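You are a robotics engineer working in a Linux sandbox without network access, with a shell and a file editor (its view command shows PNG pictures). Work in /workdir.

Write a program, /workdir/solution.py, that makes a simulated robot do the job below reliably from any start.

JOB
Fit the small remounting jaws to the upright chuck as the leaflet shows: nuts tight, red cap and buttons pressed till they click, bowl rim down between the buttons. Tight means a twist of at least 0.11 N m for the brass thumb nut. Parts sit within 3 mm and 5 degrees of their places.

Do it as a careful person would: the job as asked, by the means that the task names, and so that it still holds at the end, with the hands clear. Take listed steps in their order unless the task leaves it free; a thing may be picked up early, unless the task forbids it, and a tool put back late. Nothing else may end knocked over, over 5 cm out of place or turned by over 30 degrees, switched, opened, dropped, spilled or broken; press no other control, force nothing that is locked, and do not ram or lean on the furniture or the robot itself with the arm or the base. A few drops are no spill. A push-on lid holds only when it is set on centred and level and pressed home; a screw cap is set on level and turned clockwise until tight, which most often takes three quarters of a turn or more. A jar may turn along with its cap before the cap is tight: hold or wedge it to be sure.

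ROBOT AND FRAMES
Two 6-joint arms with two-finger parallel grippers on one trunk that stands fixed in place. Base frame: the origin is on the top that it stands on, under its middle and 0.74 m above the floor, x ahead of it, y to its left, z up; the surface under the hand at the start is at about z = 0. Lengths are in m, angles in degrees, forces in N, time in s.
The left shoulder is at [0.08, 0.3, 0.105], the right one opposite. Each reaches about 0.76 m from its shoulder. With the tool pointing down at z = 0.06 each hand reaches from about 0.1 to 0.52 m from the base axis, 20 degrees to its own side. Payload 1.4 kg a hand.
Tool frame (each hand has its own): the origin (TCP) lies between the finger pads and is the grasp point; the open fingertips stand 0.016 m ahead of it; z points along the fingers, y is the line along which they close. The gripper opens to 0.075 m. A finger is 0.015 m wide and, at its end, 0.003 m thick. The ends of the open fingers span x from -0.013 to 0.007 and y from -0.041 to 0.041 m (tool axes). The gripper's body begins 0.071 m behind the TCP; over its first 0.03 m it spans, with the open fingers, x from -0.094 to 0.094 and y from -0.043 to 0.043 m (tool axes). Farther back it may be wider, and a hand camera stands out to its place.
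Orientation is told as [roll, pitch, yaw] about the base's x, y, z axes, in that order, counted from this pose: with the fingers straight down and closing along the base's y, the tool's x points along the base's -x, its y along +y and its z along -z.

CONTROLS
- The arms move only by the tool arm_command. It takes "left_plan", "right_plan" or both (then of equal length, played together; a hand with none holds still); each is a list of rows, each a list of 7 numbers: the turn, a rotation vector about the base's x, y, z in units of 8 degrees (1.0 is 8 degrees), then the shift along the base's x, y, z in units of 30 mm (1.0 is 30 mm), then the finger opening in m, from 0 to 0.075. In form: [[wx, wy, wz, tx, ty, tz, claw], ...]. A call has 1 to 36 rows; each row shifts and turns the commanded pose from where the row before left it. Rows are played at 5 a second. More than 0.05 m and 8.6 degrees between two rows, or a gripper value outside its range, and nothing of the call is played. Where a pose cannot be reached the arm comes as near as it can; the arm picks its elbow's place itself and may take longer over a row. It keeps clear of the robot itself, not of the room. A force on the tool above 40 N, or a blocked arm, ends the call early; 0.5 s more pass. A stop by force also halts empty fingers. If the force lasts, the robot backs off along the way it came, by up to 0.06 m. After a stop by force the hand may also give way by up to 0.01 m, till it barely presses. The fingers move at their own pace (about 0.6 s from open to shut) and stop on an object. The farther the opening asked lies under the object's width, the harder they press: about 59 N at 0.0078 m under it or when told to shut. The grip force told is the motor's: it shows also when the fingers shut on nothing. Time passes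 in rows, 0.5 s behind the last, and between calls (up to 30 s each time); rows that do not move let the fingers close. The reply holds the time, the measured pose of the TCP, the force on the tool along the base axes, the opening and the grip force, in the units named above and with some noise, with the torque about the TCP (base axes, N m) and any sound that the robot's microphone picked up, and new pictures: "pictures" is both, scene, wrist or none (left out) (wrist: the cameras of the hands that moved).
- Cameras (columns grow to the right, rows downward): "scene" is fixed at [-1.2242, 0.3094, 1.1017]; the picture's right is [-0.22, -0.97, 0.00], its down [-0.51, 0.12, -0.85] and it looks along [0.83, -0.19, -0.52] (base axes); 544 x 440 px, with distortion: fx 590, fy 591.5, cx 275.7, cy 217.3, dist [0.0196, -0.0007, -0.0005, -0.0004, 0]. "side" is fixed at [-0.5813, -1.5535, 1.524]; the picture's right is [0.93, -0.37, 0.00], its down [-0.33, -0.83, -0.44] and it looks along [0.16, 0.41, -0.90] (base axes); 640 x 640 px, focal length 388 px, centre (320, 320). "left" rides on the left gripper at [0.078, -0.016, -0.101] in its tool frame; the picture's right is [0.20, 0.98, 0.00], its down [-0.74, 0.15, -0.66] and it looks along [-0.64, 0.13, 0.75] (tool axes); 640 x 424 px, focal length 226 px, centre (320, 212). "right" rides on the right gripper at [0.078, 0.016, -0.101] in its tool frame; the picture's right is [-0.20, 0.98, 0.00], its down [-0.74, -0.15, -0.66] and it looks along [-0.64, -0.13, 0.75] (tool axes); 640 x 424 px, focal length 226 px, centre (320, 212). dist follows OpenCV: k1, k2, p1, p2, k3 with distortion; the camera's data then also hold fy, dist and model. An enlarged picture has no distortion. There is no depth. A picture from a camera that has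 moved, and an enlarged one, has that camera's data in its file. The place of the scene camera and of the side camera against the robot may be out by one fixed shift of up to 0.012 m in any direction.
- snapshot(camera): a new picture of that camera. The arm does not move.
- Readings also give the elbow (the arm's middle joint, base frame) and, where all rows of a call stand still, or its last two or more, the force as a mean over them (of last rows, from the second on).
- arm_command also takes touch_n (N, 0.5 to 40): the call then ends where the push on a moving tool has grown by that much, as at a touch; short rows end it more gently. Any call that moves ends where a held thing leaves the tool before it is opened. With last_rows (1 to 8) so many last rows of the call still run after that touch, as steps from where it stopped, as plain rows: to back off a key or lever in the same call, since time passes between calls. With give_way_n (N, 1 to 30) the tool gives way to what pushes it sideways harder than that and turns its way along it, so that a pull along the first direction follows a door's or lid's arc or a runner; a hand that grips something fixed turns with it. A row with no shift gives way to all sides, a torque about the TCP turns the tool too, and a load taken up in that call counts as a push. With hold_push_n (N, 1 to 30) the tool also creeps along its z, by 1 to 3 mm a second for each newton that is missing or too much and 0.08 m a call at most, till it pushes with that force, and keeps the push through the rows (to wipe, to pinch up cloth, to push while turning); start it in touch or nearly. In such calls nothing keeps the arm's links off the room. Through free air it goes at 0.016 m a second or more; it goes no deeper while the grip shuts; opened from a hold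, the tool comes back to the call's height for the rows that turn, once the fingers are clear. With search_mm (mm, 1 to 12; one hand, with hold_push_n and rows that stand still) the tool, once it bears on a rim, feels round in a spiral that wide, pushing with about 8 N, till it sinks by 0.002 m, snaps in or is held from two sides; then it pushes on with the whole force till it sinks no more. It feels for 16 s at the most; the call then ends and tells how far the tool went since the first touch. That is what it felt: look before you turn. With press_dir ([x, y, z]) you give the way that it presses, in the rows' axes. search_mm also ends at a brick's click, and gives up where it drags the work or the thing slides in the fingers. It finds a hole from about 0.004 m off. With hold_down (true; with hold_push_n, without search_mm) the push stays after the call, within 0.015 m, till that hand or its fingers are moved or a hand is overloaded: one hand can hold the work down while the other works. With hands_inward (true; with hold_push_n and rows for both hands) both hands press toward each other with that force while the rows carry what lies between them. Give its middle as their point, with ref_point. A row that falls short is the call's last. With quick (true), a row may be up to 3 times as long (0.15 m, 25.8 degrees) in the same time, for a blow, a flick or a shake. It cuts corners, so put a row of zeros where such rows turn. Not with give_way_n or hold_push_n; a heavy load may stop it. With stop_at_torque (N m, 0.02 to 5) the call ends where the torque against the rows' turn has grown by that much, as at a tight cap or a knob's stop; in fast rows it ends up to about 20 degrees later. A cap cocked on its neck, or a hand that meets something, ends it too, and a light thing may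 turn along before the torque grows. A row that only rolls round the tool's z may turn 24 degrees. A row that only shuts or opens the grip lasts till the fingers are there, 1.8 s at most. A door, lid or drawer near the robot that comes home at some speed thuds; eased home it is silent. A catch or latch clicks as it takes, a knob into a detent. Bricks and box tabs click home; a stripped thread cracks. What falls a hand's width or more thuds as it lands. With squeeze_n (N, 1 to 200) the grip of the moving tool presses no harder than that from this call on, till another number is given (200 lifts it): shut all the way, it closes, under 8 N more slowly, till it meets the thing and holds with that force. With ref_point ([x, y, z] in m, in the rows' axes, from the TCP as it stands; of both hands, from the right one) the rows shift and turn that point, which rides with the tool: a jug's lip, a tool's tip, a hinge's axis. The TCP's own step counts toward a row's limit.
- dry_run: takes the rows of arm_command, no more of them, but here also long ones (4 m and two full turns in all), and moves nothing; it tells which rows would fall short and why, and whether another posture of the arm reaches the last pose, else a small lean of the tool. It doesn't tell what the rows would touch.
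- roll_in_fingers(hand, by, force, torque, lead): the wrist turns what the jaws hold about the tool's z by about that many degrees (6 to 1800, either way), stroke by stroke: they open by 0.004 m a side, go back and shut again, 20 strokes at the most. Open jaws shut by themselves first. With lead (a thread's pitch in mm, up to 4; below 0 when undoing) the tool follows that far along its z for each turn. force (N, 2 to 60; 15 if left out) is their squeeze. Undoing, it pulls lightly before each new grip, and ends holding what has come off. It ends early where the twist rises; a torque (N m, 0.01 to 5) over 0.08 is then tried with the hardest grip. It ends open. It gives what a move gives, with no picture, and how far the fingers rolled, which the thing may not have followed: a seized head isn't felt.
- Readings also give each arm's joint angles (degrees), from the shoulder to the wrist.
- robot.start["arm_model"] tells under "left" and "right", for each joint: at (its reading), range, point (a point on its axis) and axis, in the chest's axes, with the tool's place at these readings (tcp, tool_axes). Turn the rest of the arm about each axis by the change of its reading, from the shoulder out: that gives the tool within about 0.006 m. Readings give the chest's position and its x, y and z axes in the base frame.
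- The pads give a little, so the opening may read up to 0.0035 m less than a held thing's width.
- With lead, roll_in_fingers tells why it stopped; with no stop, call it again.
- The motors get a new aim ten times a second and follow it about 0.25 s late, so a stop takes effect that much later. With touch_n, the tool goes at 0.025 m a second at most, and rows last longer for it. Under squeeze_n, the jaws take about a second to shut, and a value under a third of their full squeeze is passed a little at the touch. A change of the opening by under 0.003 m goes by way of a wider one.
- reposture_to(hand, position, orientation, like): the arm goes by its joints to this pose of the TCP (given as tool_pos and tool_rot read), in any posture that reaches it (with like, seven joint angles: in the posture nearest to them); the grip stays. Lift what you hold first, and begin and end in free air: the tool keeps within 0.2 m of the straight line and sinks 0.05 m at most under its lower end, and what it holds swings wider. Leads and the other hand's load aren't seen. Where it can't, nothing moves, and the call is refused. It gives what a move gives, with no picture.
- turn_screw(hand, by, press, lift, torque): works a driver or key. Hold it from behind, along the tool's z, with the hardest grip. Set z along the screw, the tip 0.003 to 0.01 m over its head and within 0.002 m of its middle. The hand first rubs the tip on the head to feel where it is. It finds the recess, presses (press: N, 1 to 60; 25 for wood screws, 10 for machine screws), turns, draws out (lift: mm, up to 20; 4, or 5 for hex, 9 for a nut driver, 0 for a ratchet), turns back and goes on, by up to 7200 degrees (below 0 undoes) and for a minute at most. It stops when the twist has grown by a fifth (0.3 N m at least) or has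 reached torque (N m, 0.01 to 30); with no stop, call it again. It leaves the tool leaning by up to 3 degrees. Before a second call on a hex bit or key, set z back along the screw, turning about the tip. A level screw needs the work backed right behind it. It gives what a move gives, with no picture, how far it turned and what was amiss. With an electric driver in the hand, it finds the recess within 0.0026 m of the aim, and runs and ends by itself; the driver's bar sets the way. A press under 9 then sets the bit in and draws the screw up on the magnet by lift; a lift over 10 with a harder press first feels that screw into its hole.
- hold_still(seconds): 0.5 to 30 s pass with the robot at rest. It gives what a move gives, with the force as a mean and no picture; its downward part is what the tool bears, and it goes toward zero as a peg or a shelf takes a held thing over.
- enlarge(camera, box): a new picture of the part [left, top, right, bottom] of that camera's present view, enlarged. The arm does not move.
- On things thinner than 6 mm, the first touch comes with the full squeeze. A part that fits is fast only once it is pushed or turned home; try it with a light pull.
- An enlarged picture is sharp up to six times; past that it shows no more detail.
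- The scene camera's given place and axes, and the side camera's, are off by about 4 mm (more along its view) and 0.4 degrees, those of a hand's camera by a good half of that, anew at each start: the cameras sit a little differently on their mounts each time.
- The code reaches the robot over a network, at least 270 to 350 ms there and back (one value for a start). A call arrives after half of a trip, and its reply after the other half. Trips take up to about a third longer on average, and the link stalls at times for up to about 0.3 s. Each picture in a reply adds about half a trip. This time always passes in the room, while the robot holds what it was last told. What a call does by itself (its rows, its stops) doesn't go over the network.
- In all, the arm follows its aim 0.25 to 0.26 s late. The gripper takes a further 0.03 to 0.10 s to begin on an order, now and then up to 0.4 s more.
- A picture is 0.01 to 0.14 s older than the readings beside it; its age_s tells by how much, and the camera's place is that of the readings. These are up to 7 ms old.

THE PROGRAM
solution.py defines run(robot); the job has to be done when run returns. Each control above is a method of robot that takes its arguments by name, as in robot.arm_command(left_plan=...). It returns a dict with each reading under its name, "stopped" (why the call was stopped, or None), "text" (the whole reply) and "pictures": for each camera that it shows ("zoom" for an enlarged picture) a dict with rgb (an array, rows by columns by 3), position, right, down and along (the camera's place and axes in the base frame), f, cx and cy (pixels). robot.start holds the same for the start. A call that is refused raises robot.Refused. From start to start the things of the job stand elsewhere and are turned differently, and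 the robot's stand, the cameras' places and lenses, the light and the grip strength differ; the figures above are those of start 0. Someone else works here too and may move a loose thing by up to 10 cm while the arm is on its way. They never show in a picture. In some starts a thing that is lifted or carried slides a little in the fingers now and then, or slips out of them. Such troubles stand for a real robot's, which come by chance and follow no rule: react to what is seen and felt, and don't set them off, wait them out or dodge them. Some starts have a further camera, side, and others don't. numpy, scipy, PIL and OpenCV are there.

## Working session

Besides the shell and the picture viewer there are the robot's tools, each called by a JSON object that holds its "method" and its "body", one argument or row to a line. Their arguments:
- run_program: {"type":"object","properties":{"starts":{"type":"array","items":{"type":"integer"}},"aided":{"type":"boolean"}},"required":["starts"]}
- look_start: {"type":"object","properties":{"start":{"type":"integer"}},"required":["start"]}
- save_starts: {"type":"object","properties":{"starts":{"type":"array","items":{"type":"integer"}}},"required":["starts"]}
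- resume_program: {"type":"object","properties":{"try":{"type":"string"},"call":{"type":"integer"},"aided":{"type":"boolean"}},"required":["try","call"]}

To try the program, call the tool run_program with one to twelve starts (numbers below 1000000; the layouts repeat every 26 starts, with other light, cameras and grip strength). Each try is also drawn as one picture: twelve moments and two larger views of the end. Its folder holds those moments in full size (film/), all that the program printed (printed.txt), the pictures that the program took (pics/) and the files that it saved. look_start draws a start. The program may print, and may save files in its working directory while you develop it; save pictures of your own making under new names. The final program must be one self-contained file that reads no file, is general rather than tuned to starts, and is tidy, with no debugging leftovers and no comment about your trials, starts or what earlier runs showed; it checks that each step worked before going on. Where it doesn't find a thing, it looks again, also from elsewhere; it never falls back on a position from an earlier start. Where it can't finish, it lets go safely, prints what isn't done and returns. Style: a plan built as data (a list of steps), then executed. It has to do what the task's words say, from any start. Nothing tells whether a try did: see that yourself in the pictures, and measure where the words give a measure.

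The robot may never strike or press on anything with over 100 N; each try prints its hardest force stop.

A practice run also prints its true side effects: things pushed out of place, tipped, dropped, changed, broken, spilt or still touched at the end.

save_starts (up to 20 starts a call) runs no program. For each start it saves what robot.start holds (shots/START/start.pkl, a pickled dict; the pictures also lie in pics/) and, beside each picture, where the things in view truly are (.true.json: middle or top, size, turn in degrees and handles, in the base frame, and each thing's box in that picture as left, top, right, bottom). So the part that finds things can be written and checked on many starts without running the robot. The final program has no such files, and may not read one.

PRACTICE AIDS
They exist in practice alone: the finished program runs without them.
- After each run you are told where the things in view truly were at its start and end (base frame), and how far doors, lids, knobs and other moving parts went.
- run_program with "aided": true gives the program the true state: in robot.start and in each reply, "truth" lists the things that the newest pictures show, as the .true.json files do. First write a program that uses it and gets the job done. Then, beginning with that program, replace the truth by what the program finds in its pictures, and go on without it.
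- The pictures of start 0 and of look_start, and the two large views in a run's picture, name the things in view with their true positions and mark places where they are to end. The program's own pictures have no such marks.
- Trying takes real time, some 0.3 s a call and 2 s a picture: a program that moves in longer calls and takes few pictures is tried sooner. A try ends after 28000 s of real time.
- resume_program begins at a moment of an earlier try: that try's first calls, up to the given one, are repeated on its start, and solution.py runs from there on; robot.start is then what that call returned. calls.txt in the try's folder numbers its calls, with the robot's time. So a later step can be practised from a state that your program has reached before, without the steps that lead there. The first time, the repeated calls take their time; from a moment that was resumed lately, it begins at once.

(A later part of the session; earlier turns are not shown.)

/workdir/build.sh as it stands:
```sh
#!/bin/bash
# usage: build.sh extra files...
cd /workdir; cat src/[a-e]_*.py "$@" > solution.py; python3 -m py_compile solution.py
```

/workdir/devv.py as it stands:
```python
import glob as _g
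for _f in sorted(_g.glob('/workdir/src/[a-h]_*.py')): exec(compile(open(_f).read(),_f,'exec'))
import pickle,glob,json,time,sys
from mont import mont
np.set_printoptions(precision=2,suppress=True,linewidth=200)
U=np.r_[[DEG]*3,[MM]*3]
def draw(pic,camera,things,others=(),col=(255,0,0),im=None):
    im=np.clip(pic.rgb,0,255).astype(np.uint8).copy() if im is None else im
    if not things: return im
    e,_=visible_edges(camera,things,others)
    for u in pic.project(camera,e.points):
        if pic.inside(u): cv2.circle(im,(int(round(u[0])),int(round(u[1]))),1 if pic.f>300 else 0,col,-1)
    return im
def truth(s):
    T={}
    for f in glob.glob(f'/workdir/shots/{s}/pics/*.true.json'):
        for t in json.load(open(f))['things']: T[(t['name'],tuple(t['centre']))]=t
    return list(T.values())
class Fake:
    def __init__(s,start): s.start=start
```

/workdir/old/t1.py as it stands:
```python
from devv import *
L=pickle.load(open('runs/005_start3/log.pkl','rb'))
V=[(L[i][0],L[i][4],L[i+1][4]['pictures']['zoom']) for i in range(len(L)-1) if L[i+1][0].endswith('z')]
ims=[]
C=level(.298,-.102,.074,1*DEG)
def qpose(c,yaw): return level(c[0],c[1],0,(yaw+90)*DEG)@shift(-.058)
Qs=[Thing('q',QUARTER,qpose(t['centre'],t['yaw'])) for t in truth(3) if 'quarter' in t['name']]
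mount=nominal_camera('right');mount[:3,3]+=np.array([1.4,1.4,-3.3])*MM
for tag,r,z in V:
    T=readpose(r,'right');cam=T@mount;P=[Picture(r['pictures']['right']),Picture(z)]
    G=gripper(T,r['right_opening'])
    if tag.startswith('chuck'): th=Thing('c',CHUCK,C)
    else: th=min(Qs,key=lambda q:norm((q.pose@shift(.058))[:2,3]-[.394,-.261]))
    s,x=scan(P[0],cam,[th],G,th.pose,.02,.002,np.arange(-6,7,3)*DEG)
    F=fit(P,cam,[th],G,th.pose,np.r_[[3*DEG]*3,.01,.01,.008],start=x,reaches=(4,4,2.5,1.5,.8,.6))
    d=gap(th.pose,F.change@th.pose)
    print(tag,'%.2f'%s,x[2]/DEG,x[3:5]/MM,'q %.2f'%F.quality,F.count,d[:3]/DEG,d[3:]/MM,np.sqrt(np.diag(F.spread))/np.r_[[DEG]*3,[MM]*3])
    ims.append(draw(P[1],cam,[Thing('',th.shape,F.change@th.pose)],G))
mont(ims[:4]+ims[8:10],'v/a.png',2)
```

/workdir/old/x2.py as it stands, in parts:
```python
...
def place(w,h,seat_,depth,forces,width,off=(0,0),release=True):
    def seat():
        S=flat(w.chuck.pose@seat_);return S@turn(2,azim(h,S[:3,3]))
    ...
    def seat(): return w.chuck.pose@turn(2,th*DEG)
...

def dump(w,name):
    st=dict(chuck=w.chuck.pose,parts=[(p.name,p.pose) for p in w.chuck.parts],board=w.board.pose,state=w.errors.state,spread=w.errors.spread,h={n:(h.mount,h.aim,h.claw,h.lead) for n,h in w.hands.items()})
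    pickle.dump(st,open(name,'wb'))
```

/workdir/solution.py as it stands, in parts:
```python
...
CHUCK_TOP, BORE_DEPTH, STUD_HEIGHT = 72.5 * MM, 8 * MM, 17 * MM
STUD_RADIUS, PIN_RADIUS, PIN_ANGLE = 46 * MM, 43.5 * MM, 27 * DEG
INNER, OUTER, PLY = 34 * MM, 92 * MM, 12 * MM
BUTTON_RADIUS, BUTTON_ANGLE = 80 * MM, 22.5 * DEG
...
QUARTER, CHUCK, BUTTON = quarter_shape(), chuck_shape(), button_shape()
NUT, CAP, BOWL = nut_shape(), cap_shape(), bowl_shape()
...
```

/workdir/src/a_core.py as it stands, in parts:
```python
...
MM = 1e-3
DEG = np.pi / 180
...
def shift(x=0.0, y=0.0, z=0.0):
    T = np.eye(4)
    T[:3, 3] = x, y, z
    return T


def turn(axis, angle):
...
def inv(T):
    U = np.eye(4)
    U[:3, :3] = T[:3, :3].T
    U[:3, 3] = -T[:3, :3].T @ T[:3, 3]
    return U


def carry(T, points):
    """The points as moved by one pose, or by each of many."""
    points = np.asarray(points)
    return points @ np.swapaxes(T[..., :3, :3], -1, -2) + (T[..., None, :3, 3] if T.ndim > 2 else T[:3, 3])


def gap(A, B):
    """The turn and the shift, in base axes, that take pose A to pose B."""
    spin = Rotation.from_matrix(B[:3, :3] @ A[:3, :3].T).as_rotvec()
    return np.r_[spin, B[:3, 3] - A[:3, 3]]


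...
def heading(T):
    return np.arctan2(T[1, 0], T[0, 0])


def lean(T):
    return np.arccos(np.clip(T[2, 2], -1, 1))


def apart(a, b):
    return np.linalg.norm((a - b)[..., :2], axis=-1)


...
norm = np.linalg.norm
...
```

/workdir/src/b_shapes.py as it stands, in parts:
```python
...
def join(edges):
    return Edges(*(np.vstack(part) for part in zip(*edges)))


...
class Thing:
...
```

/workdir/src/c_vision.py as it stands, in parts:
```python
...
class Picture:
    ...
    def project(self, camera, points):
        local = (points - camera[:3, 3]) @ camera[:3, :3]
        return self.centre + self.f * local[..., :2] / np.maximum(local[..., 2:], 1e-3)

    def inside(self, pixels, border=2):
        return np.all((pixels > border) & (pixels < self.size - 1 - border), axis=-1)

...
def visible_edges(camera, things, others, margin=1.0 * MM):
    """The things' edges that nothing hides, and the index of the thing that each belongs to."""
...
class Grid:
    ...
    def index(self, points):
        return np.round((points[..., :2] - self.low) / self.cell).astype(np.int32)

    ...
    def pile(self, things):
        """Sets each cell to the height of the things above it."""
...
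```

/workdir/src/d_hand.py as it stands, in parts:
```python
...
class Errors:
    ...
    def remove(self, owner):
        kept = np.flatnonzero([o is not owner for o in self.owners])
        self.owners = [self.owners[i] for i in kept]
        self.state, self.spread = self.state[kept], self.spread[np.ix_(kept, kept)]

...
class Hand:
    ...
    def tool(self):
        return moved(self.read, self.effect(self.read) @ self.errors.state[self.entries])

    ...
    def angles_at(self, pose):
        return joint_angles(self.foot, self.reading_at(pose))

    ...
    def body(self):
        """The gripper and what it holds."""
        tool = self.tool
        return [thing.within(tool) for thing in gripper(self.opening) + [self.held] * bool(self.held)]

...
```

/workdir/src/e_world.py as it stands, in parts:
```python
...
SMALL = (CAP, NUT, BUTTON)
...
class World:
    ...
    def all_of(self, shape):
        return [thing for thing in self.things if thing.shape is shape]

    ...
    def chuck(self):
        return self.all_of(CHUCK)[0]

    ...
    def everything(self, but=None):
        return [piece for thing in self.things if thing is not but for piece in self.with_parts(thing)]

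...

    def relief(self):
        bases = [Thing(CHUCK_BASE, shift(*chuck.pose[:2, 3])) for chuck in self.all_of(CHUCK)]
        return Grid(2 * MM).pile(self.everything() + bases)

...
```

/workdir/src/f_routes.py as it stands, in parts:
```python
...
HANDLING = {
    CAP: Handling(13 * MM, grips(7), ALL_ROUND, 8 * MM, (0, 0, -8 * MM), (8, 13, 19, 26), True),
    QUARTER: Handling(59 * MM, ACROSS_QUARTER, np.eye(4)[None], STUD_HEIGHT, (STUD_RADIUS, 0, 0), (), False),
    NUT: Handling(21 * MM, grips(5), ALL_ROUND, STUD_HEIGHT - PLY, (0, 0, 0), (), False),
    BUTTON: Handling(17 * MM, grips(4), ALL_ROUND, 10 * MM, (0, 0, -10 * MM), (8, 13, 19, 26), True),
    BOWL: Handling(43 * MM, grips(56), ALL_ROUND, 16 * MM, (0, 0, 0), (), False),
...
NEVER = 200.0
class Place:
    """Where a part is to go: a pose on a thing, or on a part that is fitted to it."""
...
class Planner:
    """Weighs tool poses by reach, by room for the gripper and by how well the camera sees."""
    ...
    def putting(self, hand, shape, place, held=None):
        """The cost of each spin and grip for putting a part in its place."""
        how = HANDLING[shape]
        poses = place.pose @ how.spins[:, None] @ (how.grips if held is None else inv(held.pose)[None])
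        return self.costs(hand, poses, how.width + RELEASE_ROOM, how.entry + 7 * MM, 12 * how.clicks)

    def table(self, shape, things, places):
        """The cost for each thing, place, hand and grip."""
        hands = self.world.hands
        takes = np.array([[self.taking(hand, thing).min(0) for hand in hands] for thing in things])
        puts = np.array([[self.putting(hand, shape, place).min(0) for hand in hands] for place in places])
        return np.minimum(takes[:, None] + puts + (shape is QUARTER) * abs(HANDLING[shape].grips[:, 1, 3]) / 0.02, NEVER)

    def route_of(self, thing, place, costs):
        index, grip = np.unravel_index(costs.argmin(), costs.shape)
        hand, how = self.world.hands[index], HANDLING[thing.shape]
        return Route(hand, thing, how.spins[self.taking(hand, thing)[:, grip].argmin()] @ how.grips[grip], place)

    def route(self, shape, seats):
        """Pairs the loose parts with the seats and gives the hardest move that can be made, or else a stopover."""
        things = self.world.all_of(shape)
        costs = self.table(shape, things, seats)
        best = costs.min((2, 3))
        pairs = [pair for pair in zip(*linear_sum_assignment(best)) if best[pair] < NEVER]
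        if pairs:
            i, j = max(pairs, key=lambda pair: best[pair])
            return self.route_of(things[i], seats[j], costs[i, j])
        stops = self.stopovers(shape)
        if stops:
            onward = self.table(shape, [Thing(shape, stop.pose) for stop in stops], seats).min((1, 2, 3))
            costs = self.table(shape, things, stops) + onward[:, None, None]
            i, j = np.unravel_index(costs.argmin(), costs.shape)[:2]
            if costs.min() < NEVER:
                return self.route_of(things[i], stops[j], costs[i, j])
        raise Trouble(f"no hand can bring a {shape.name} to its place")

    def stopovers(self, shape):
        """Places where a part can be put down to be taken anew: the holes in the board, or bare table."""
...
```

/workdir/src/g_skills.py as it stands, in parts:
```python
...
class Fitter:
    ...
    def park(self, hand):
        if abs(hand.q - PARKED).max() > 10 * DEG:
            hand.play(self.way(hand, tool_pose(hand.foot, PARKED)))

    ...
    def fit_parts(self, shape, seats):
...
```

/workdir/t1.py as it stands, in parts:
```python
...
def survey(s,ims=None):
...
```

```bash
cd /workdir && cat > t3.py <<'EOF'
from t1 import *
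import io,contextlib
with contextlib.redirect_stdout(io.StringIO()): w=survey(0)
P=Planner(w);c=w.chuck
S=[Place(turn(2,a*DEG),c) for a in (0,90,180,270)]
print(heading(c.pose)/DEG,P.table(QUARTER,w.all_of(QUARTER),S).min((2,3)).round())
for s in S: print([P.putting(h,QUARTER,s).reshape(6,8).min(1).round() for h in w.hands])
print(len(P.stopovers(QUARTER)))
for k in range(4):
    P=Planner(w);print(P.table(QUARTER,w.all_of(QUARTER),S).min((2,3)).round(), len(P.stopovers(QUARTER)))
    try: r=P.route(QUARTER,S)
    except Trouble: print([P.putting(h,QUARTER,S[0]).reshape(6,8).round() for h in w.hands]);break
    S.remove(r.place);w.remove(r.thing);w.fitted.append(Thing(QUARTER,r.place.within))
EOF
python3 t3.py
```

```text
2.699468474305988 [[  2.   4.  10.   2.]
 [  4.   0.   1.   7.]
 [  2.   2.   2.   1.]
 [  1. 200.  10.   0.]]
[array([200.,   6., 200., 200., 200.,   3.]), array([  1.,   3.,   0., 200.,   4.,   5.])]
[array([200.,   2., 200.,   2., 200., 200.]), array([200.,   0., 200.,   1., 200.,   0.])]
[array([  1., 200.,   2., 200.,   2., 200.]), array([  4.,   1., 200.,   0.,   1.,   1.])]
[array([200., 200., 200., 200., 200., 200.]), array([  0., 200.,   0., 200.,   0., 200.])]
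64
[[  2.   4.  10.   2.]
 [  4.   0.   1.   7.]
 [  2.   2.   2.   1.]
 [  1. 200.  10.   0.]] 64
[[  0.   1.  31.]
 [  2.   2.   1.]
 [200. 200. 200.]] 64
[[  0.   1.]
 [200. 200.]] 64
[[200.]] 64
[array([[200., 200., 200., 200.,   1.,   2.,   4.,   6.],
       [200., 200., 200., 200., 200., 200., 200., 200.],
       [200., 200., 200., 200.,   2.,   2.,   4.,   6.],
       [200., 200., 200., 200., 200., 200., 200., 200.],
       [200., 200., 200., 200., 200.,   2.,   3.,   6.],
       [200., 200., 200., 200., 200., 200., 200., 200.]]), array([[  4.,   6., 200., 200., 200., 200., 200., 200.],
       [  8.,   1.,   1.,   1.,   1.,   2.,   4.,   6.],
       [200., 200., 200., 200., 200., 200., 200., 200.],
       [200.,   3.,   0.,   0.,   1.,   2.,   4.,   6.],
       [  4.,   2.,   1.,   1.,   2.,   6., 200., 200.],
       [  3.,   2.,   1.,   1.,   2.,   3.,   6.,  11.]])]
```

```bash
cd /workdir && python3 - <<'EOF'
p='src/f_routes.py';s=open(p).read()
a=s.index("    def route(self, shape, seats):");b=s.index("        stops = self.stopovers(shape)")
s=s[:a]+'''    def outlook(self, thing, seat, things, seats):
        """What the other parts would cost once this one is in this seat."""
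        things, seats = [t for t in things if t is not thing], [s for s in seats if s is not seat]
        if not things:
            return 0.0
        later = Planner(self.world)
        later.relief = self.world.relief(but=thing, plus=[Thing(thing.shape, seat.pose)])
        best = later.table(thing.shape, things, seats).min((2, 3))
        return best[linear_sum_assignment(best)].sum()

    def route(self, shape, seats):
        """The move to a seat that leaves the other parts easiest, or else a move to a stopover."""
        things = self.world.all_of(shape)
        costs = self.table(shape, things, seats)
        best = costs.min((2, 3))
        pairs = np.ndindex(best.shape) if shape is QUARTER else zip(*linear_sum_assignment(best))
        totals = {(i, j): best[i, j] + self.outlook(things[i], seats[j], things, seats)
                  + 30 * apart(things[i].centre, self.world.chuck.centre) for i, j in pairs if best[i, j] < NEVER}
        if totals:
            i, j = min(totals, key=totals.get)
            return self.route_of(things[i], seats[j], costs[i, j])
'''+s[b:]
open(p,'w').write(s)
p='src/e_world.py';s=open(p).read()
s=s.replace('''    def relief(self):
''','''    def relief(self, but=None, plus=()):
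''').replace("pile(self.everything() + bases)","pile(self.everything(but) + bases + list(plus))")
open(p,'w').write(s)
EOF
cat > src/h_plan.py <<'EOF'
# ---------------------------------------------------------------- the job

STUDS = [turn(2, a * DEG) for a in (0, 90, 180, 270)]


def on_chuck(poses):
    return lambda world: [Place(pose, world.chuck) for pose in poses]


def on_quarters(poses):
    return lambda world: [Place(pose, world.chuck, part) for part in world.fitted if part.shape is QUARTER
                          for pose in poses]


Step = namedtuple("Step", "words shape seats")
PLAN = [
    Step("press the red cap into the bore", CAP, on_chuck([shift(z=-BORE_DEPTH)])),
    Step("set the four quarters on their studs and pins", QUARTER, on_chuck(STUDS)),
    Step("screw the four thumb nuts tight", NUT, on_chuck([stud @ shift(STUD_RADIUS, 0, PLY) for stud in STUDS])),
    Step("press the eight buttons into the outermost holes", BUTTON,
         on_quarters([turn(2, side * BUTTON_ANGLE) @ shift(BUTTON_RADIUS, 0, PLY) for side in (1, -1)])),
    Step("set the bowl rim down between the buttons", BOWL, on_chuck([shift(z=PLY)])),
]


def run(robot):
    fitter = Fitter(robot)
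    to_do = list(PLAN)
    try:
        fitter.survey()
        while to_do:
            fitter.fit_parts(to_do[0].shape, to_do[0].seats(fitter.world))
            to_do.pop(0)
    except (Trouble, robot.Refused) as trouble:
        print(f"Gave up: {trouble}. Not done:", "; ".join(step.words for step in to_do))
    for hand in fitter.world.hands:
        fitter.park(hand)
EOF
cat > x/dev.py <<'EOF'


# ======== development wrapper (never part of the final program)
import pickle as _pk, time as _tm, sys as _sys, os as _os, functools as _ft
from PIL import Image as _Im
np.set_printoptions(precision=2,suppress=True,linewidth=200)
U=np.r_[[DEG]*3,[MM]*3]
class D: t=0;calls=0;robot=None;fit=None;n=0;t0=_tm.time();fitter=None;f=open('log.txt','w');reply=None;verbose=True;pics=0
def L(*a):
    print('%6.1f #%d'%(D.t,D.calls),*a,file=D.f,flush=True)
class Rob:
    def __init__(s,r): s.r=r;s.start=r.start;s.Refused=r.Refused
    def __getattr__(s,n):
        f=getattr(s.r,n)
        def g(**k):
            D.calls+=1;r=f(**k);D.t=r.get('t',D.t);D.pics+=len(r.get('pictures',{}))
            if 't' in r: D.reply=r
            ex=[l for l in r['text'].split('\n') if l.strip() and not any(l.startswith(p) for p in('t:','left','right','chest','head'))]
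            if ex and n not in('enlarge','snapshot'): L('   <<',ex)
            return r
        return g
_SH={id(v):k for k,v in list(globals().items()) if isinstance(v,Shape)}
class _P(_pk.Pickler):
    def persistent_id(s,o):
        if isinstance(o,Shape): return _SH.get(id(o))
        if isinstance(o,Rob): return 'ROBOT'
    def reducer_override(s,o):
        if isinstance(o,Picture): return _mk,('Picture',dict(o.__dict__,rgb=o.rgb.astype(np.float16)))
        return NotImplemented
def dump(name,obj):
    def enc(o,seen):
        if id(o) in seen: return ('ref',id(o))
        if isinstance(o,Shape): return ('shape',_SH[id(o)])
        if isinstance(o,Rob): return ('robot',)
        if isinstance(o,list): return ('list',[enc(v,seen) for v in o])
        if isinstance(o,tuple): return ('tuple',[enc(v,seen) for v in o])
        if isinstance(o,dict): return ('dict',[(enc(k,seen),enc(v,seen)) for k,v in o.items()])
        if type(o).__name__ in globals() and hasattr(o,'__dict__'):
            seen[id(o)]=o;d=dict(o.__dict__)
            if isinstance(o,Picture): d['rgb']=d['rgb'].astype(np.float16)
            return ('obj',type(o).__name__,id(o),[(k,enc(v,seen)) for k,v in d.items()])
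        return ('raw',o)
    _pk.dump(enc(obj,{}),open(name,'wb'))
def load(name,robot=None):
    seen={}
    def dec(e):
        k=e[0]
        if k=='ref': return seen[e[1]]
        if k=='shape': return globals()[e[1]]
        if k=='robot': return robot
        if k=='list': return [dec(v) for v in e[1]]
        if k=='tuple': return tuple(dec(v) for v in e[1])
        if k=='dict': return {dec(a):dec(b) for a,b in e[1]}
        if k=='obj':
            o=seen[e[2]]=object.__new__(globals()[e[1]])
            for a,v in e[3]: o.__dict__[a]=dec(v)
            if e[1]=='Picture': o.rgb=o.rgb.astype(np.float32)
            return o
        return e[1]
    return dec(_pk.load(open(name,'rb')))
def shot(h,tag):
    w=D.fitter.world
    if not h.pictures: return
    ims=[]
    for p in (h.pictures[0],h.pictures[-1]):
        im=np.clip(p.rgb,0,255).astype(np.uint8).copy()
        th=[t for t in w.everything() if norm(t.centre-h.tool[:3,3])<.25]+h.body()[3:]
        if th:
            e,_=visible_edges(h.camera,th,h.body()[:3])
            for u in p.project(h.camera,e.points):
                if p.inside(u): im[int(round(u[1])):int(round(u[1]))+1+(p.f>300),int(round(u[0])):int(round(u[0]))+1+(p.f>300)]=(255,0,255)
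        ims.append(cv2.resize(im,(640,424)) if im.shape[:2]!=(424,640) else im)
    _Im.fromarray(np.hstack(ims)).save('m%04d_%s.jpg'%(D.calls,tag),quality=90)
_fit0=fit
def fit(*a,**k):
    D.fit=f=_fit0(*a,**k);return f
def F(): return 'q%.2f n%d'%(D.fit.quality,D.fit.count),D.fit.change/U
def hook(cls,name):
    def deco(f):
        old=getattr(cls,name)
        setattr(cls,name,lambda *a,**k:f(old,*a,**k))
    return deco
@hook(World,'look')
def _(old,w,h,t,*a,**k):
    r=old(w,h,t,*a,**k)
    if 'fewest' not in k and (t.shape not in SMALL or k.get('least')!=.65): L('  look',h.name[0],t.shape.name,r,*F())
    elif 'fewest' in k and r: L('  found',t.shape.name,(t.centre/MM).round(),*F())
    return r
@hook(World,'measure')
def _(old,w,h,p,*a,**k):
    r=old(w,h,p,*a,**k);L('  measure',p.shape.name,r,*F());return r
@hook(Hand,'check_hold')
def _(old,h):
    r=old(h);L('  hold',r,*F(),'op',h.opening);return r
@hook(Hand,'press')
def _(old,h,q,f,**k):
    r=old(h,q,f,**k);L('  press',f,'F',r.get(h.name+'_mean force'),'off',gap(D.place.pose,h.tool@h.held.pose)[[0,1,3,4,5]]/U[[0,1,3,4,5]] if h.held else h.tool[:3,3]/MM);return r
@hook(Fitter,'take_aim')
def _(old,s,h,pl):
    D.place=pl
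    try: old(s,h,pl)
    except Trouble: shot(h,'aimfail');dump('aim%04d.pkl'%D.calls,s);raise
    how=HANDLING[h.held.shape];P=h.tool@h.held.pose
    L('  aim tip',(carry(P,how.lead)-carry(pl.pose,how.lead))/MM,'lean %.1f'%(lean(P)/DEG))
@hook(Fitter,'line_up')
def _(old,s,h,*a):
    r=old(s,h,*a);shot(h,'lined');
    if D.verbose: dump('lined%04d.pkl'%D.calls,s)
    return r
@hook(Fitter,'pick')
def _(old,s,h,t,g):
    T=t.pose@g;L('PICK',h.name,t.shape.name,(t.centre/MM).round(),'tilt %.0f'%(np.arctan2(-T[2,0],-T[2,2])/DEG),'q',(h.angles_at(T)/DEG).round(),'real %.0f'%(_tm.time()-D.t0))
    try: old(s,h,t,g)
    except Trouble: shot(h,'pickfail');dump('pick%04d.pkl'%D.calls,s);raise
    L('  held',gap(inv(g),h.held.pose)/U,'op',h.opening)
@hook(Fitter,'put')
def _(old,s,h,pl):
    L('PUT',h.name,(pl.pose[:3,3]/MM).round());D.place=pl;r=old(s,h,pl);L('  put ->',r);return r
@hook(Fitter,'recover')
def _(old,s):
    L('TROUBLE',_sys.exc_info()[1]);return old(s)
@hook(Fitter,'fit_parts')
def _(old,s,shape,seats):
    L('STEP',shape.name);dump('step_%s_%d.pkl'%(shape.name,D.calls),s);return old(s,shape,seats)
@hook(Fitter,'__init__')
def _(old,s,r):
    old(s,r);D.fitter=s
_run=run
def run(robot):
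    try: _run(Rob(robot))
    finally: L('END real %.0f s, pictures %d'%(_tm.time()-D.t0,D.pics))
EOF
python3 - <<'EOF'
s=open('/workdir/x/dev.py').read()
a=s.index('class _P(');b=s.index('def dump')
open('/workdir/x/dev.py','w').write(s[:a]+s[b:])
EOF
sed -i 's/\[a-e\]/[a-h]/' build.sh
cat > x/e1.py <<'EOF'
# short experiment: one quarter, its nut, its two buttons
@hook(Hand,'drive')
def _(old,h,path,**k):
    try: return old(h,path,**k)
    finally:
        if 'stop_at_torque' in k: r=D.reply;L('  stroke lag',(path[-1]-h.q)/DEG,'z %.1f'%(h.tool[2,3]/MM),'M',r[h.name+'_moment'],'F',r[h.name+'_force'],'op',h.opening)
def run(robot):
    f=Fitter(Rob(robot));w=f.world;f.survey();c=w.chuck
    st=min(STUDS,key=lambda T:apart(carry(c.pose@T,[.06,0,0]),np.array([0.1,0,0])))
    q=min(w.all_of(QUARTER),key=lambda t:apart(t.centre,w.hands[1].foot))
    def one(shape,place):
        Planner.outlook=lambda *a:0
        f.fit_parts(shape,[place])
    one(QUARTER,Place(st,c))
    one(NUT,Place(st@shift(STUD_RADIUS,0,PLY),c))
    for h in w.hands:
        if h.pictures: shot(h,'nut')
    w.fitted[0].pose=st
    for p in PLAN[3].seats(w): one(BUTTON,p)
    for h in w.hands:
        if h.pictures: shot(h,'button')
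    L('END real %.0f s, pictures %d'%(_tm.time()-D.t0,D.pics))
EOF
python3 t2.py 0 1 8 | cut -c1-150; ./build.sh x/dev.py x/e1.py
```

```text
0 [ 0.36 -0.14]  cap:R5(0,0)  qua:R12(0,0) R5(0,0) R12(0,0) R5(1,0)  nut:R5(0,0)[r5/232] R12(0,0)[r5/232] R20(0,0)[r5/240] L20(0,0)[r5/232]  but:R12(0
1 [ 0.34 -0.17]  cap:R5(0,0)  qua:R5(0,0) R5(1,0) R20(0,1) R5(1,0)  nut:R5(0,0)[r5/232] R5(0,0)[r5/240] R5(0,0)[r5/232] R12(0,0)[r5/232]  but:R5(0,0) 
8 [ 0.36 -0.15]  cap:R5(0,0)  qua:R5(0,0) R5(0,1) R5(1,0) R5(0,0)  nut:R5(0,0)[r5/232] R12(0,0)[r5/240] R20(0,0)[r5/240] L27(1,1)[r5/232]  but:R12(0,0
```

{"method": "run_program", "body": {
  "starts": [3,6]
}}

```text
start 3: the program crashed; ended at 729 s after 556 calls; force stops 0; side effects: rj nut3 is still touched; picture: runs/015_start3/film.png
truly, at the start (base frame, m): small plywood quarter middle [0.213, -0.364, 0.006], turned 2.0 degrees; small plywood quarter middle [0.17, -0.036, 0.006], turned 151.0 degrees; small plywood quarter middle [0.394, -0.261, 0.006], turned -69.0 degrees; small plywood quarter middle [0.439, 0.074, 0.006], turned -90.0 degrees; rough ash bowl middle [0.551, 0.264, 0.032], turned -109.0 degrees; red dust cap middle [0.317, 0.084, 0.023], turned -81.0 degrees; brass thumb nut middle [0.233, 0.244, 0.025], turned -127.0 degrees; black jaw button middle [0.291, 0.25, 0.021], turned -81.0 degrees; black jaw button middle [0.333, 0.256, 0.021], turned -81.0 degrees; brass thumb nut middle [0.256, 0.202, 0.025], turned -81.0 degrees; black jaw button middle [0.298, 0.208, 0.021], turned -81.0 degrees; black jaw button middle [0.339, 0.215, 0.021], turned -81.0 degrees; brass thumb nut middle [0.262, 0.161, 0.025], turned -81.0 degrees; black jaw button middle [0.304, 0.167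, 0.021], turned -81.0 degrees; black jaw button middle [0.345, 0.173, 0.021], turned -81.0 degrees; brass thumb nut middle [0.269, 0.119, 0.025], turned -81.0 degrees
truly, at the end (base frame, m): small plywood quarter middle [0.213, -0.364, 0.006], turned 2.0 degrees; small plywood quarter middle [0.24, -0.11, 0.078], turned 90.0 degrees; small plywood quarter middle [0.394, -0.261, 0.006], turned -69.0 degrees; small plywood quarter middle [0.439, 0.074, 0.006], turned -90.0 degrees; rough ash bowl middle [0.551, 0.264, 0.032], turned -109.0 degrees; red dust cap middle [0.317, 0.084, 0.023], turned -82.0 degrees; brass thumb nut middle [0.233, 0.244, 0.025], turned -127.0 degrees; black jaw button middle [0.291, 0.25, 0.021], turned -81.0 degrees; black jaw button middle [0.333, 0.256, 0.021], turned -81.0 degrees; brass thumb nut middle [0.256, 0.202, 0.025], turned -81.0 degrees; black jaw button middle [0.298, 0.208, 0.021], turned -81.0 degrees; black jaw button middle [0.339, 0.215, 0.021], turned -81.0 degrees; brass thumb nut middle [0.262, 0.161, 0.025], turned -81.0 degrees; black jaw button middle [0.304, 0.167, 0.021], turned -81.0 degrees; black jaw button middle [0.345, 0.173, 0.021], turned -81.0 degrees; brass thumb nut middle [0.25, -0.111, 0.098], turned -90.0 degrees
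Trying again: a nut is not where it was
Trying again: a nut doesn't go into its place
Trying again: a nut doesn't go into its place
Trying again: a nut doesn't go into its place
Trying again: a nut doesn't go into its place
Trying again: a nut doesn't go into its place
Trying again: a nut doesn't go into its place
Traceback (most recent call last):
  File "solution.py", line 1659, in run
    one(NUT,Place(st@shift(STUD_RADIUS,0,PLY),c))
    ~~~^^^^^^^^^^^^^^^^^^^^^^^^^^^^^^^^^^^^^^^^^^
  File "solution.py", line 1657, in one
    f.fit_parts(shape,[place])
    ~~~~~~~~~~~^^^^^^^^^^^^^^^
  File "solution.py", line 1594, in <lambda>
    setattr(cls,name,lambda *a,**k:f(old,*a,**k))
                                   ~^^^^^^^^^^^^
  File "solution.py", line 1637, in _
    L('STEP',shape.name);dump('step_%s_%d.pkl'%(shape.name,D.calls),s);return old(s,shape,seats)
                                                                              ~~~^^^^^^^^^^^^^^^
  File "solution.py", line 1454, in fit_parts
    self.put(hand, place)
    ~~~~~~~~^^^^^^^^^^^^^
  File "solution.py", line 1594, in <lambda>
    setattr(cls,name,lambda *a,**k:f(old,*a,**k))
                                   ~^^^^^^^^^^^^
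  File "solution.py", line 1631, in _
    L('PUT',h.name,(pl.pose[:3,3]/MM).round());D.place=pl;r=old(s,h,pl);L('  put ->',r);return r
                                                            ~~~^^^^^^^^
  File "solution.py", line 1412, in put
    raise Trouble(f"a {shape.name} doesn't go into its place")
<run_path>.Trouble: a nut doesn't go into its place

start 6: the program crashed; ended at 126 s after 51 calls; force stops 0; side effects: none; picture: runs/015_start6/film.png
truly, at the start (base frame, m): small plywood quarter middle [0.23, -0.296, 0.006], turned -36.0 degrees; small plywood quarter middle [0.392, -0.282, 0.006], turned -96.0 degrees; small plywood quarter middle [0.492, -0.273, 0.006], turned -86.0 degrees; small plywood quarter middle [0.471, 0.088, 0.006], turned -103.0 degrees; rough ash bowl middle [0.538, 0.305, 0.032], turned -83.0 degrees; red dust cap middle [0.185, 0.112, 0.023], turned -128.0 degrees; black jaw button middle [0.321, 0.22, 0.021], turned -128.0 degrees; button board middle [0.237, 0.179, 0.009], turned -128.0 degrees; padauk wedge middle [0.363, -0.515, 0.012], turned -90.0 degrees; maple wedge middle [0.293, -0.515, 0.012], turned -90.0 degrees; walnut floor disc middle [0.503, -0.55, 0.012], turned -90.0 degrees; maple wedge middle [0.363, -0.6, 0.012], turned -90.0 degrees; leaflet middle [0.643, -0.06, 0.133], turned -90.0 degrees; walnut wedge middle [0.293, -0.6, 0.012], turned -90.0 degrees
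truly, at the end (base frame, m): small plywood quarter middle [0.23, -0.296, 0.006], turned -36.0 degrees; small plywood quarter middle [0.392, -0.282, 0.006], turned -96.0 degrees; small plywood quarter middle [0.492, -0.273, 0.006], turned -86.0 degrees; small plywood quarter middle [0.29, -0.06, 0.078], turned 90.0 degrees; rough ash bowl middle [0.538, 0.305, 0.032], turned -83.0 degrees; red dust cap middle [0.185, 0.112, 0.023], turned -128.0 degrees; brass thumb nut middle [0.255, 0.271, 0.025], turned -128.0 degrees; black jaw button middle [0.288, 0.245, 0.021], turned -128.0 degrees; black jaw button middle [0.321, 0.22, 0.021], turned -128.0 degrees; brass thumb nut middle [0.229, 0.238, 0.025], turned -128.0 degrees; black jaw button middle [0.262, 0.212, 0.021], turned -128.0 degrees; black jaw button middle [0.296, 0.187, 0.021], turned -128.0 degrees; brass thumb nut middle [0.203, 0.204, 0.025], turned -128.0 degrees; black jaw button middle [0.237, 0.179, 0.021], turned -128.0 degrees; black jaw button middle [0.27, 0.153, 0.021], turned -128.0 degrees; brass thumb nut middle [0.178, 0.171, 0.025], turned -128.0 degrees
Trying again: the left hand stopped: out of reach
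Trying again: the left hand stopped: out of reach
Trying again: the right hand stopped: out of reach
Trying again: the right hand stopped: out of reach
Trying again: the right hand stopped: out of reach
Trying again: the right hand stopped: out of reach
Trying again: the right hand stopped: out of reach
Traceback (most recent call last):
  File "solution.py", line 1659, in run
    one(NUT,Place(st@shift(STUD_RADIUS,0,PLY),c))
    ~~~^^^^^^^^^^^^^^^^^^^^^^^^^^^^^^^^^^^^^^^^^^
  File "solution.py", line 1657, in one
    f.fit_parts(shape,[place])
    ~~~~~~~~~~~^^^^^^^^^^^^^^^
  File "solution.py", line 1594, in <lambda>
    setattr(cls,name,lambda *a,**k:f(old,*a,**k))
                                   ~^^^^^^^^^^^^
  File "solution.py", line 1637, in _
    L('STEP',shape.name);dump('step_%s_%d.pkl'%(shape.name,D.calls),s);return old(s,shape,seats)
                                                                              ~~~^^^^^^^^^^^^^^^
  File "solution.py", line 1452, in fit_parts
    self.pick(*route[:3])
    ~~~~~~~~~^^^^^^^^^^^^
  File "solution.py", line 1594, in <lambda>
    setattr(cls,name,lambda *a,**k:f(old,*a,**k))
                                   ~^^^^^^^^^^^^
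  File "solution.py", line 1626, in _
    try: old(s,h,t,g)
         ~~~^^^^^^^^^
  File "solution.py", line 1341, in pick
    self.hover(hand, thing.pose @ grip, 30 * MM)
    ~~~~~~~~~~^^^^^^^^^^^^^^^^^^^^^^^^^^^^^^^^^^
  File "solution.py", line 1283, in hover
    self.travel(hand, self.lifted(hand, raised(pose, height), 0))
    ~~~~~~~~~~~^^^^^^^^^^^^^^^^^^^^^^^^^^^^^^^^^^^^^^^^^^^^^^^^^^
  File "solution.py", line 1278, in travel
    hand.settle(aims, pictures="wrist")
    ~~~~~~~~~~~^^^^^^^^^^^^^^^^^^^^^^^^
  File "solution.py", line 817, in settle
    self.play(aims + [tool_pose(self.foot, q + turns) for turns in ROCKING], **options)
    ~~~~~~~~~^^^^^^^^^^^^^^^^^^^^^^^^^^^^^^^^^^^^^^^^^^^^^^^^^^^^^^^^^^^^^^^^^^^^^^^^^^
  File "solution.py", line 794, in play
    raise Trouble(f"the {self.name} hand stopped: {reply['stopped'] or 'out of reach'}")
<run_path>.Trouble: the right hand stopped: out of reach
```

```bash
cd /workdir; wc -l src/*; grep -v "found\|look . \(board\|bowl\|quarter\|chuck\) True q..... n.* \[.*\]$" runs/015_start3/log.txt | head -60 | cut -c1-190; echo; grep -A6 "PUT" runs/015_start3/log.txt | grep -c chuck; grep "<<\|PICK\|PUT" runs/015_start6/log.txt | cut -c1-330 | head -12
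```

```text
  178 src/a_core.py
  240 src/b_shapes.py
  248 src/c_vision.py
  226 src/d_hand.py
  182 src/e_world.py
  153 src/f_routes.py
  256 src/g_skills.py
   37 src/h_plan.py
 1520 total
  12.7 #4   look l quarter True q0.86 n156 [-0.28 -0.15 -0.16 -0.12 -1.96  0.63]
  21.6 #5   look l bowl True q0.93 n148 [ 0.14  0.04 -0.11  0.44 -1.53 -3.49]
  27.5 #6   look l quarter True q0.83 n100 [-0.11  0.03 -0.15 -0.96 -2.1   0.27]
  35.4 #7   look l board True q0.97 n134 [-0.07  0.57 -0.14 -1.1  -0.41 -0.92]
  44.8 #9   look r quarter True q0.84 n153 [-0.19 -1.02 -0.52  5.06 -2.15  4.69]
  48.8 #10   look r quarter True q0.82 n144 [ 0.27 -0.1   1.49 -5.05  4.07  1.59]
  48.8 #10   look r chuck True q0.63 n159 [ 0.37  0.18 -0.21  0.37 -1.07 -0.67]
  54.0 #11   look r quarter True q0.97 n177 [ 0.12 -0.61  0.31  0.96  5.46  1.83]
  54.0 #11   look r quarter True q0.96 n175 [ 0.03 -0.05  0.03 -1.6  -2.94 -0.63]
  54.0 #11   look r chuck False q0.57 n142 [ 0.06 -0.03  0.15  0.09  0.03 -1.46]
  58.8 #12   look r quarter True q0.97 n173 [-0.41  0.12 -0.16 -1.4  -2.91 -1.04]
  58.8 #12   look r quarter True q0.73 n133 [-0.1  -0.03 -0.22  0.23  0.24 -0.14]
  58.8 #12 STEP quarter
  58.8 #12 PICK left quarter [168. -37.   6.] tilt 12 q [-71.  20.  14. -43.   6.  41.] real 56
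  68.9 #15   look l quarter True q0.97 n177 [-0.28  0.65  0.12  1.11 -1.43  2.25]
  72.9 #18   look l quarter True q0.93 n154 [ 0.02  0.15  0.44  0.57 -1.26 -0.17]
  75.2 #19   held [-0.05  0.24 -0.55 -0.26 -0.75  0.5 ] op 0.0582
  75.2 #19 PUT left [ 295. -112.   72.]
  81.3 #21   hold True q0.82 n136 [-0.06 -0.02  0.   -0.14  0.18 -0.06] op 0.0582
  81.3 #21   look l chuck True q0.74 n111 [-0.04 -0.09 -0.08  0.77 -0.    0.47]
  81.3 #21   aim tip [-0.87  1.07 31.89] lean 0.6
  83.3 #23   hold True q0.82 n136 [-0.01 -0.01 -0.05 -0.09  0.1  -0.02] op 0.0582
  83.3 #23   look l chuck True q0.74 n114 [-0.09 -0.03 -0.11 -0.08 -0.64  0.4 ]
  83.3 #23   aim tip [ 0.04 -0.31 19.18] lean 0.5
  87.4 #25   press 3 F [1.08, -2.74, 4.04] off [ 0.31  0.06 -0.01  0.04  0.05]
  91.9 #28   put -> True
  91.9 #29   measure quarter True q0.86 n156 [ 0.32  3.23  0.34 -1.28  0.01 -0.79]
  91.9 #29 STEP nut
  91.9 #29 PICK right nut [269. 117.  25.] tilt 5 q [ 64.  54. -44. -17.   1.  -3.] real 87
 104.3 #32   look r board True q0.89 n107 [ 0.65 -0.15  0.06 -2.54  4.62  5.33]
 104.3 #32   look r nut False q0.02 n2 [ 0.   -0.   -0.   -1.03 -0.02 -0.35]
 104.3 #32   look r quarter True q0.95 n172 [ 0.03 -0.3  -0.04 -0.82  0.26  0.59]
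 104.3 #32   look r board True q0.91 n107 [ 0.01  0.09 -0.01  0.04  0.06  0.01]
 104.3 #32 TROUBLE a nut is not where it was
 104.3 #32 PICK right nut [286.  92.  26.] tilt 5 q [ 61.  48. -35. -21.   1.   0.] real 97
 110.3 #34   look r board True q0.92 n104 [-0.05  0.02 -0.03 -0.72  0.61 -0.41]
 110.3 #34   look r nut True q0.82 n77 [-0.01  0.   -0.01 -0.32 -0.16  0.25]
 117.1 #39   look r board True q0.94 n95 [0.15 0.   0.08 0.   0.4  0.17]
 117.1 #39   look r nut True q0.86 n55 [ 0.   -0.01 -0.01 -1.18  0.48  0.31]
 119.4 #40   held [ 0.08 -0.55  0.08 -2.44  0.2  -0.59] op 0.0206
 119.4 #40 PUT right [ 249. -111.   84.]
 125.1 #42   hold True q0.83 n53 [ 0.   -0.    0.41  0.13 -0.17 -0.06] op 0.0206
 125.1 #42   look r chuck True q0.83 n216 [-0.16 -0.47 -0.15 -1.46 -0.73 -0.36]
 125.1 #42   aim tip [ 0.91  0.31 23.15] lean 0.2
 127.4 #44   hold True q0.75 n48 [ 0.   -0.    0.49 -0.    0.01 -0.04] op 0.0206
 127.4 #44   look r chuck True q0.78 n180 [-0.08 -0.03 -0.01  0.07  0.02 -0.11]
 127.4 #44   aim tip [-0.76  0.24  9.02] lean 0.1
 129.5 #46   hold True q0.77 n49 [-0.01  0.    0.52 -0.02  0.01 -0.05] op 0.0206
 129.5 #46   look r chuck True q0.84 n198 [-0.1  -0.08  0.04 -0.23  0.02 -0.01]
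 129.5 #46   aim tip [-0.01  0.97  8.9 ] lean 0.3
 131.5 #48   hold True q0.77 n49 [ 0.01 -0.    0.49 -0.07  0.07 -0.03] op 0.0206
 131.5 #48   look r chuck True q0.86 n199 [-0.1   0.09  0.01 -0.15 -0.38 -0.12]
 131.5 #48   aim tip [0.66 0.3  8.93] lean 0.4
 133.5 #50   hold True q0.78 n50 [-0.   -0.    0.42 -0.01  0.02 -0.04] op 0.0206
 133.5 #50   look r chuck True q0.86 n200 [ 0.04  0.05  0.03 -0.4   0.53  0.06]
 133.5 #50   aim tip [0.31 0.56 9.08] lean 0.3
 135.6 #52   hold True q0.78 n50 [ 0.   -0.    0.47  0.   -0.   -0.04] op 0.0206
 135.6 #52   look r chuck True q0.85 n198 [-0.07 -0.06 -0.03  0.45 -0.53 -0.09]
 135.6 #52   aim tip [0.45 0.47 8.88] lean 0.4
 139.5 #54   press 3 F [2.0, 2.01, 7.95] off [-0.49  0.67  0.59 -0.45  6.22]

14
  49.4 #12 PICK left quarter [474.  82.   6.] tilt 12 q [-25.  49. -31. -14.   9. 105.] real 43
  66.5 #20 PUT left [349. -64.  72.]
  93.8 #39 PICK left nut [182. 167.  25.] tilt 12 q [-45. -22.  51. -40.  -3.   3.] real 87
 102.4 #42 PICK left nut [182. 168.  26.] tilt 12 q [-45. -22.  51. -40.  -3.   3.] real 94
 109.4 #45 PICK right nut [181. 168.  26.] tilt 12 q [ 77.  49. -36. -27.  -0.  -4.] real 99
 117.5 #47 PICK right nut [181. 168.  26.] tilt 12 q [ 77.  49. -36. -27.  -0.  -4.] real 106
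 119.8 #48 PICK right nut [181. 168.  26.] tilt 12 q [ 77.  49. -36. -27.  -0.  -4.] real 108
 122.1 #49 PICK right nut [181. 168.  26.] tilt 12 q [ 77.  49. -36. -27.  -0.  -4.] real 110
 124.0 #50 PICK right nut [181. 168.  26.] tilt 12 q [ 77.  49. -36. -27.  -0.  -4.] real 111
```

```bash
cd /workdir && ls && wc -l src/*.py x/*.py
```

```text
__pycache__
build.sh
devv.py
lay.py
mont.py
old
pics
runs
sheet.py
shots
solution.py
src
src_old_013
start0
t1.py
t2.py
t3.py
v
x
  178 src/a_core.py
  240 src/b_shapes.py
  248 src/c_vision.py
  226 src/d_hand.py
  182 src/e_world.py
  153 src/f_routes.py
  256 src/g_skills.py
   37 src/h_plan.py
  124 x/dev.py
   22 x/e1.py
   14 x/survey.py
 1680 total
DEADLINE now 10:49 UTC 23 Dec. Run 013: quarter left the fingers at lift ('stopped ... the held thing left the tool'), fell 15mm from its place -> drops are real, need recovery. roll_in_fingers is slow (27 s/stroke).
Chuck typ. (0.35,-0.15) or (0.35,-0.05). tints vs table green (logR/G, logB/G, logG): quarter(.33,-.03,.4) board(.48,-.22,-.1) bowl(.52,-.37,.08) plate(.03,.33,-.5) dark(.21,.19,-.85) cap(1.3,.05,-.7) nut(.47,-.84,.15)
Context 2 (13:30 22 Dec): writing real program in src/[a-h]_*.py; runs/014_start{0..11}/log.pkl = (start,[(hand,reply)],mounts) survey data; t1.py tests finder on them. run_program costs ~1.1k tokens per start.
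```

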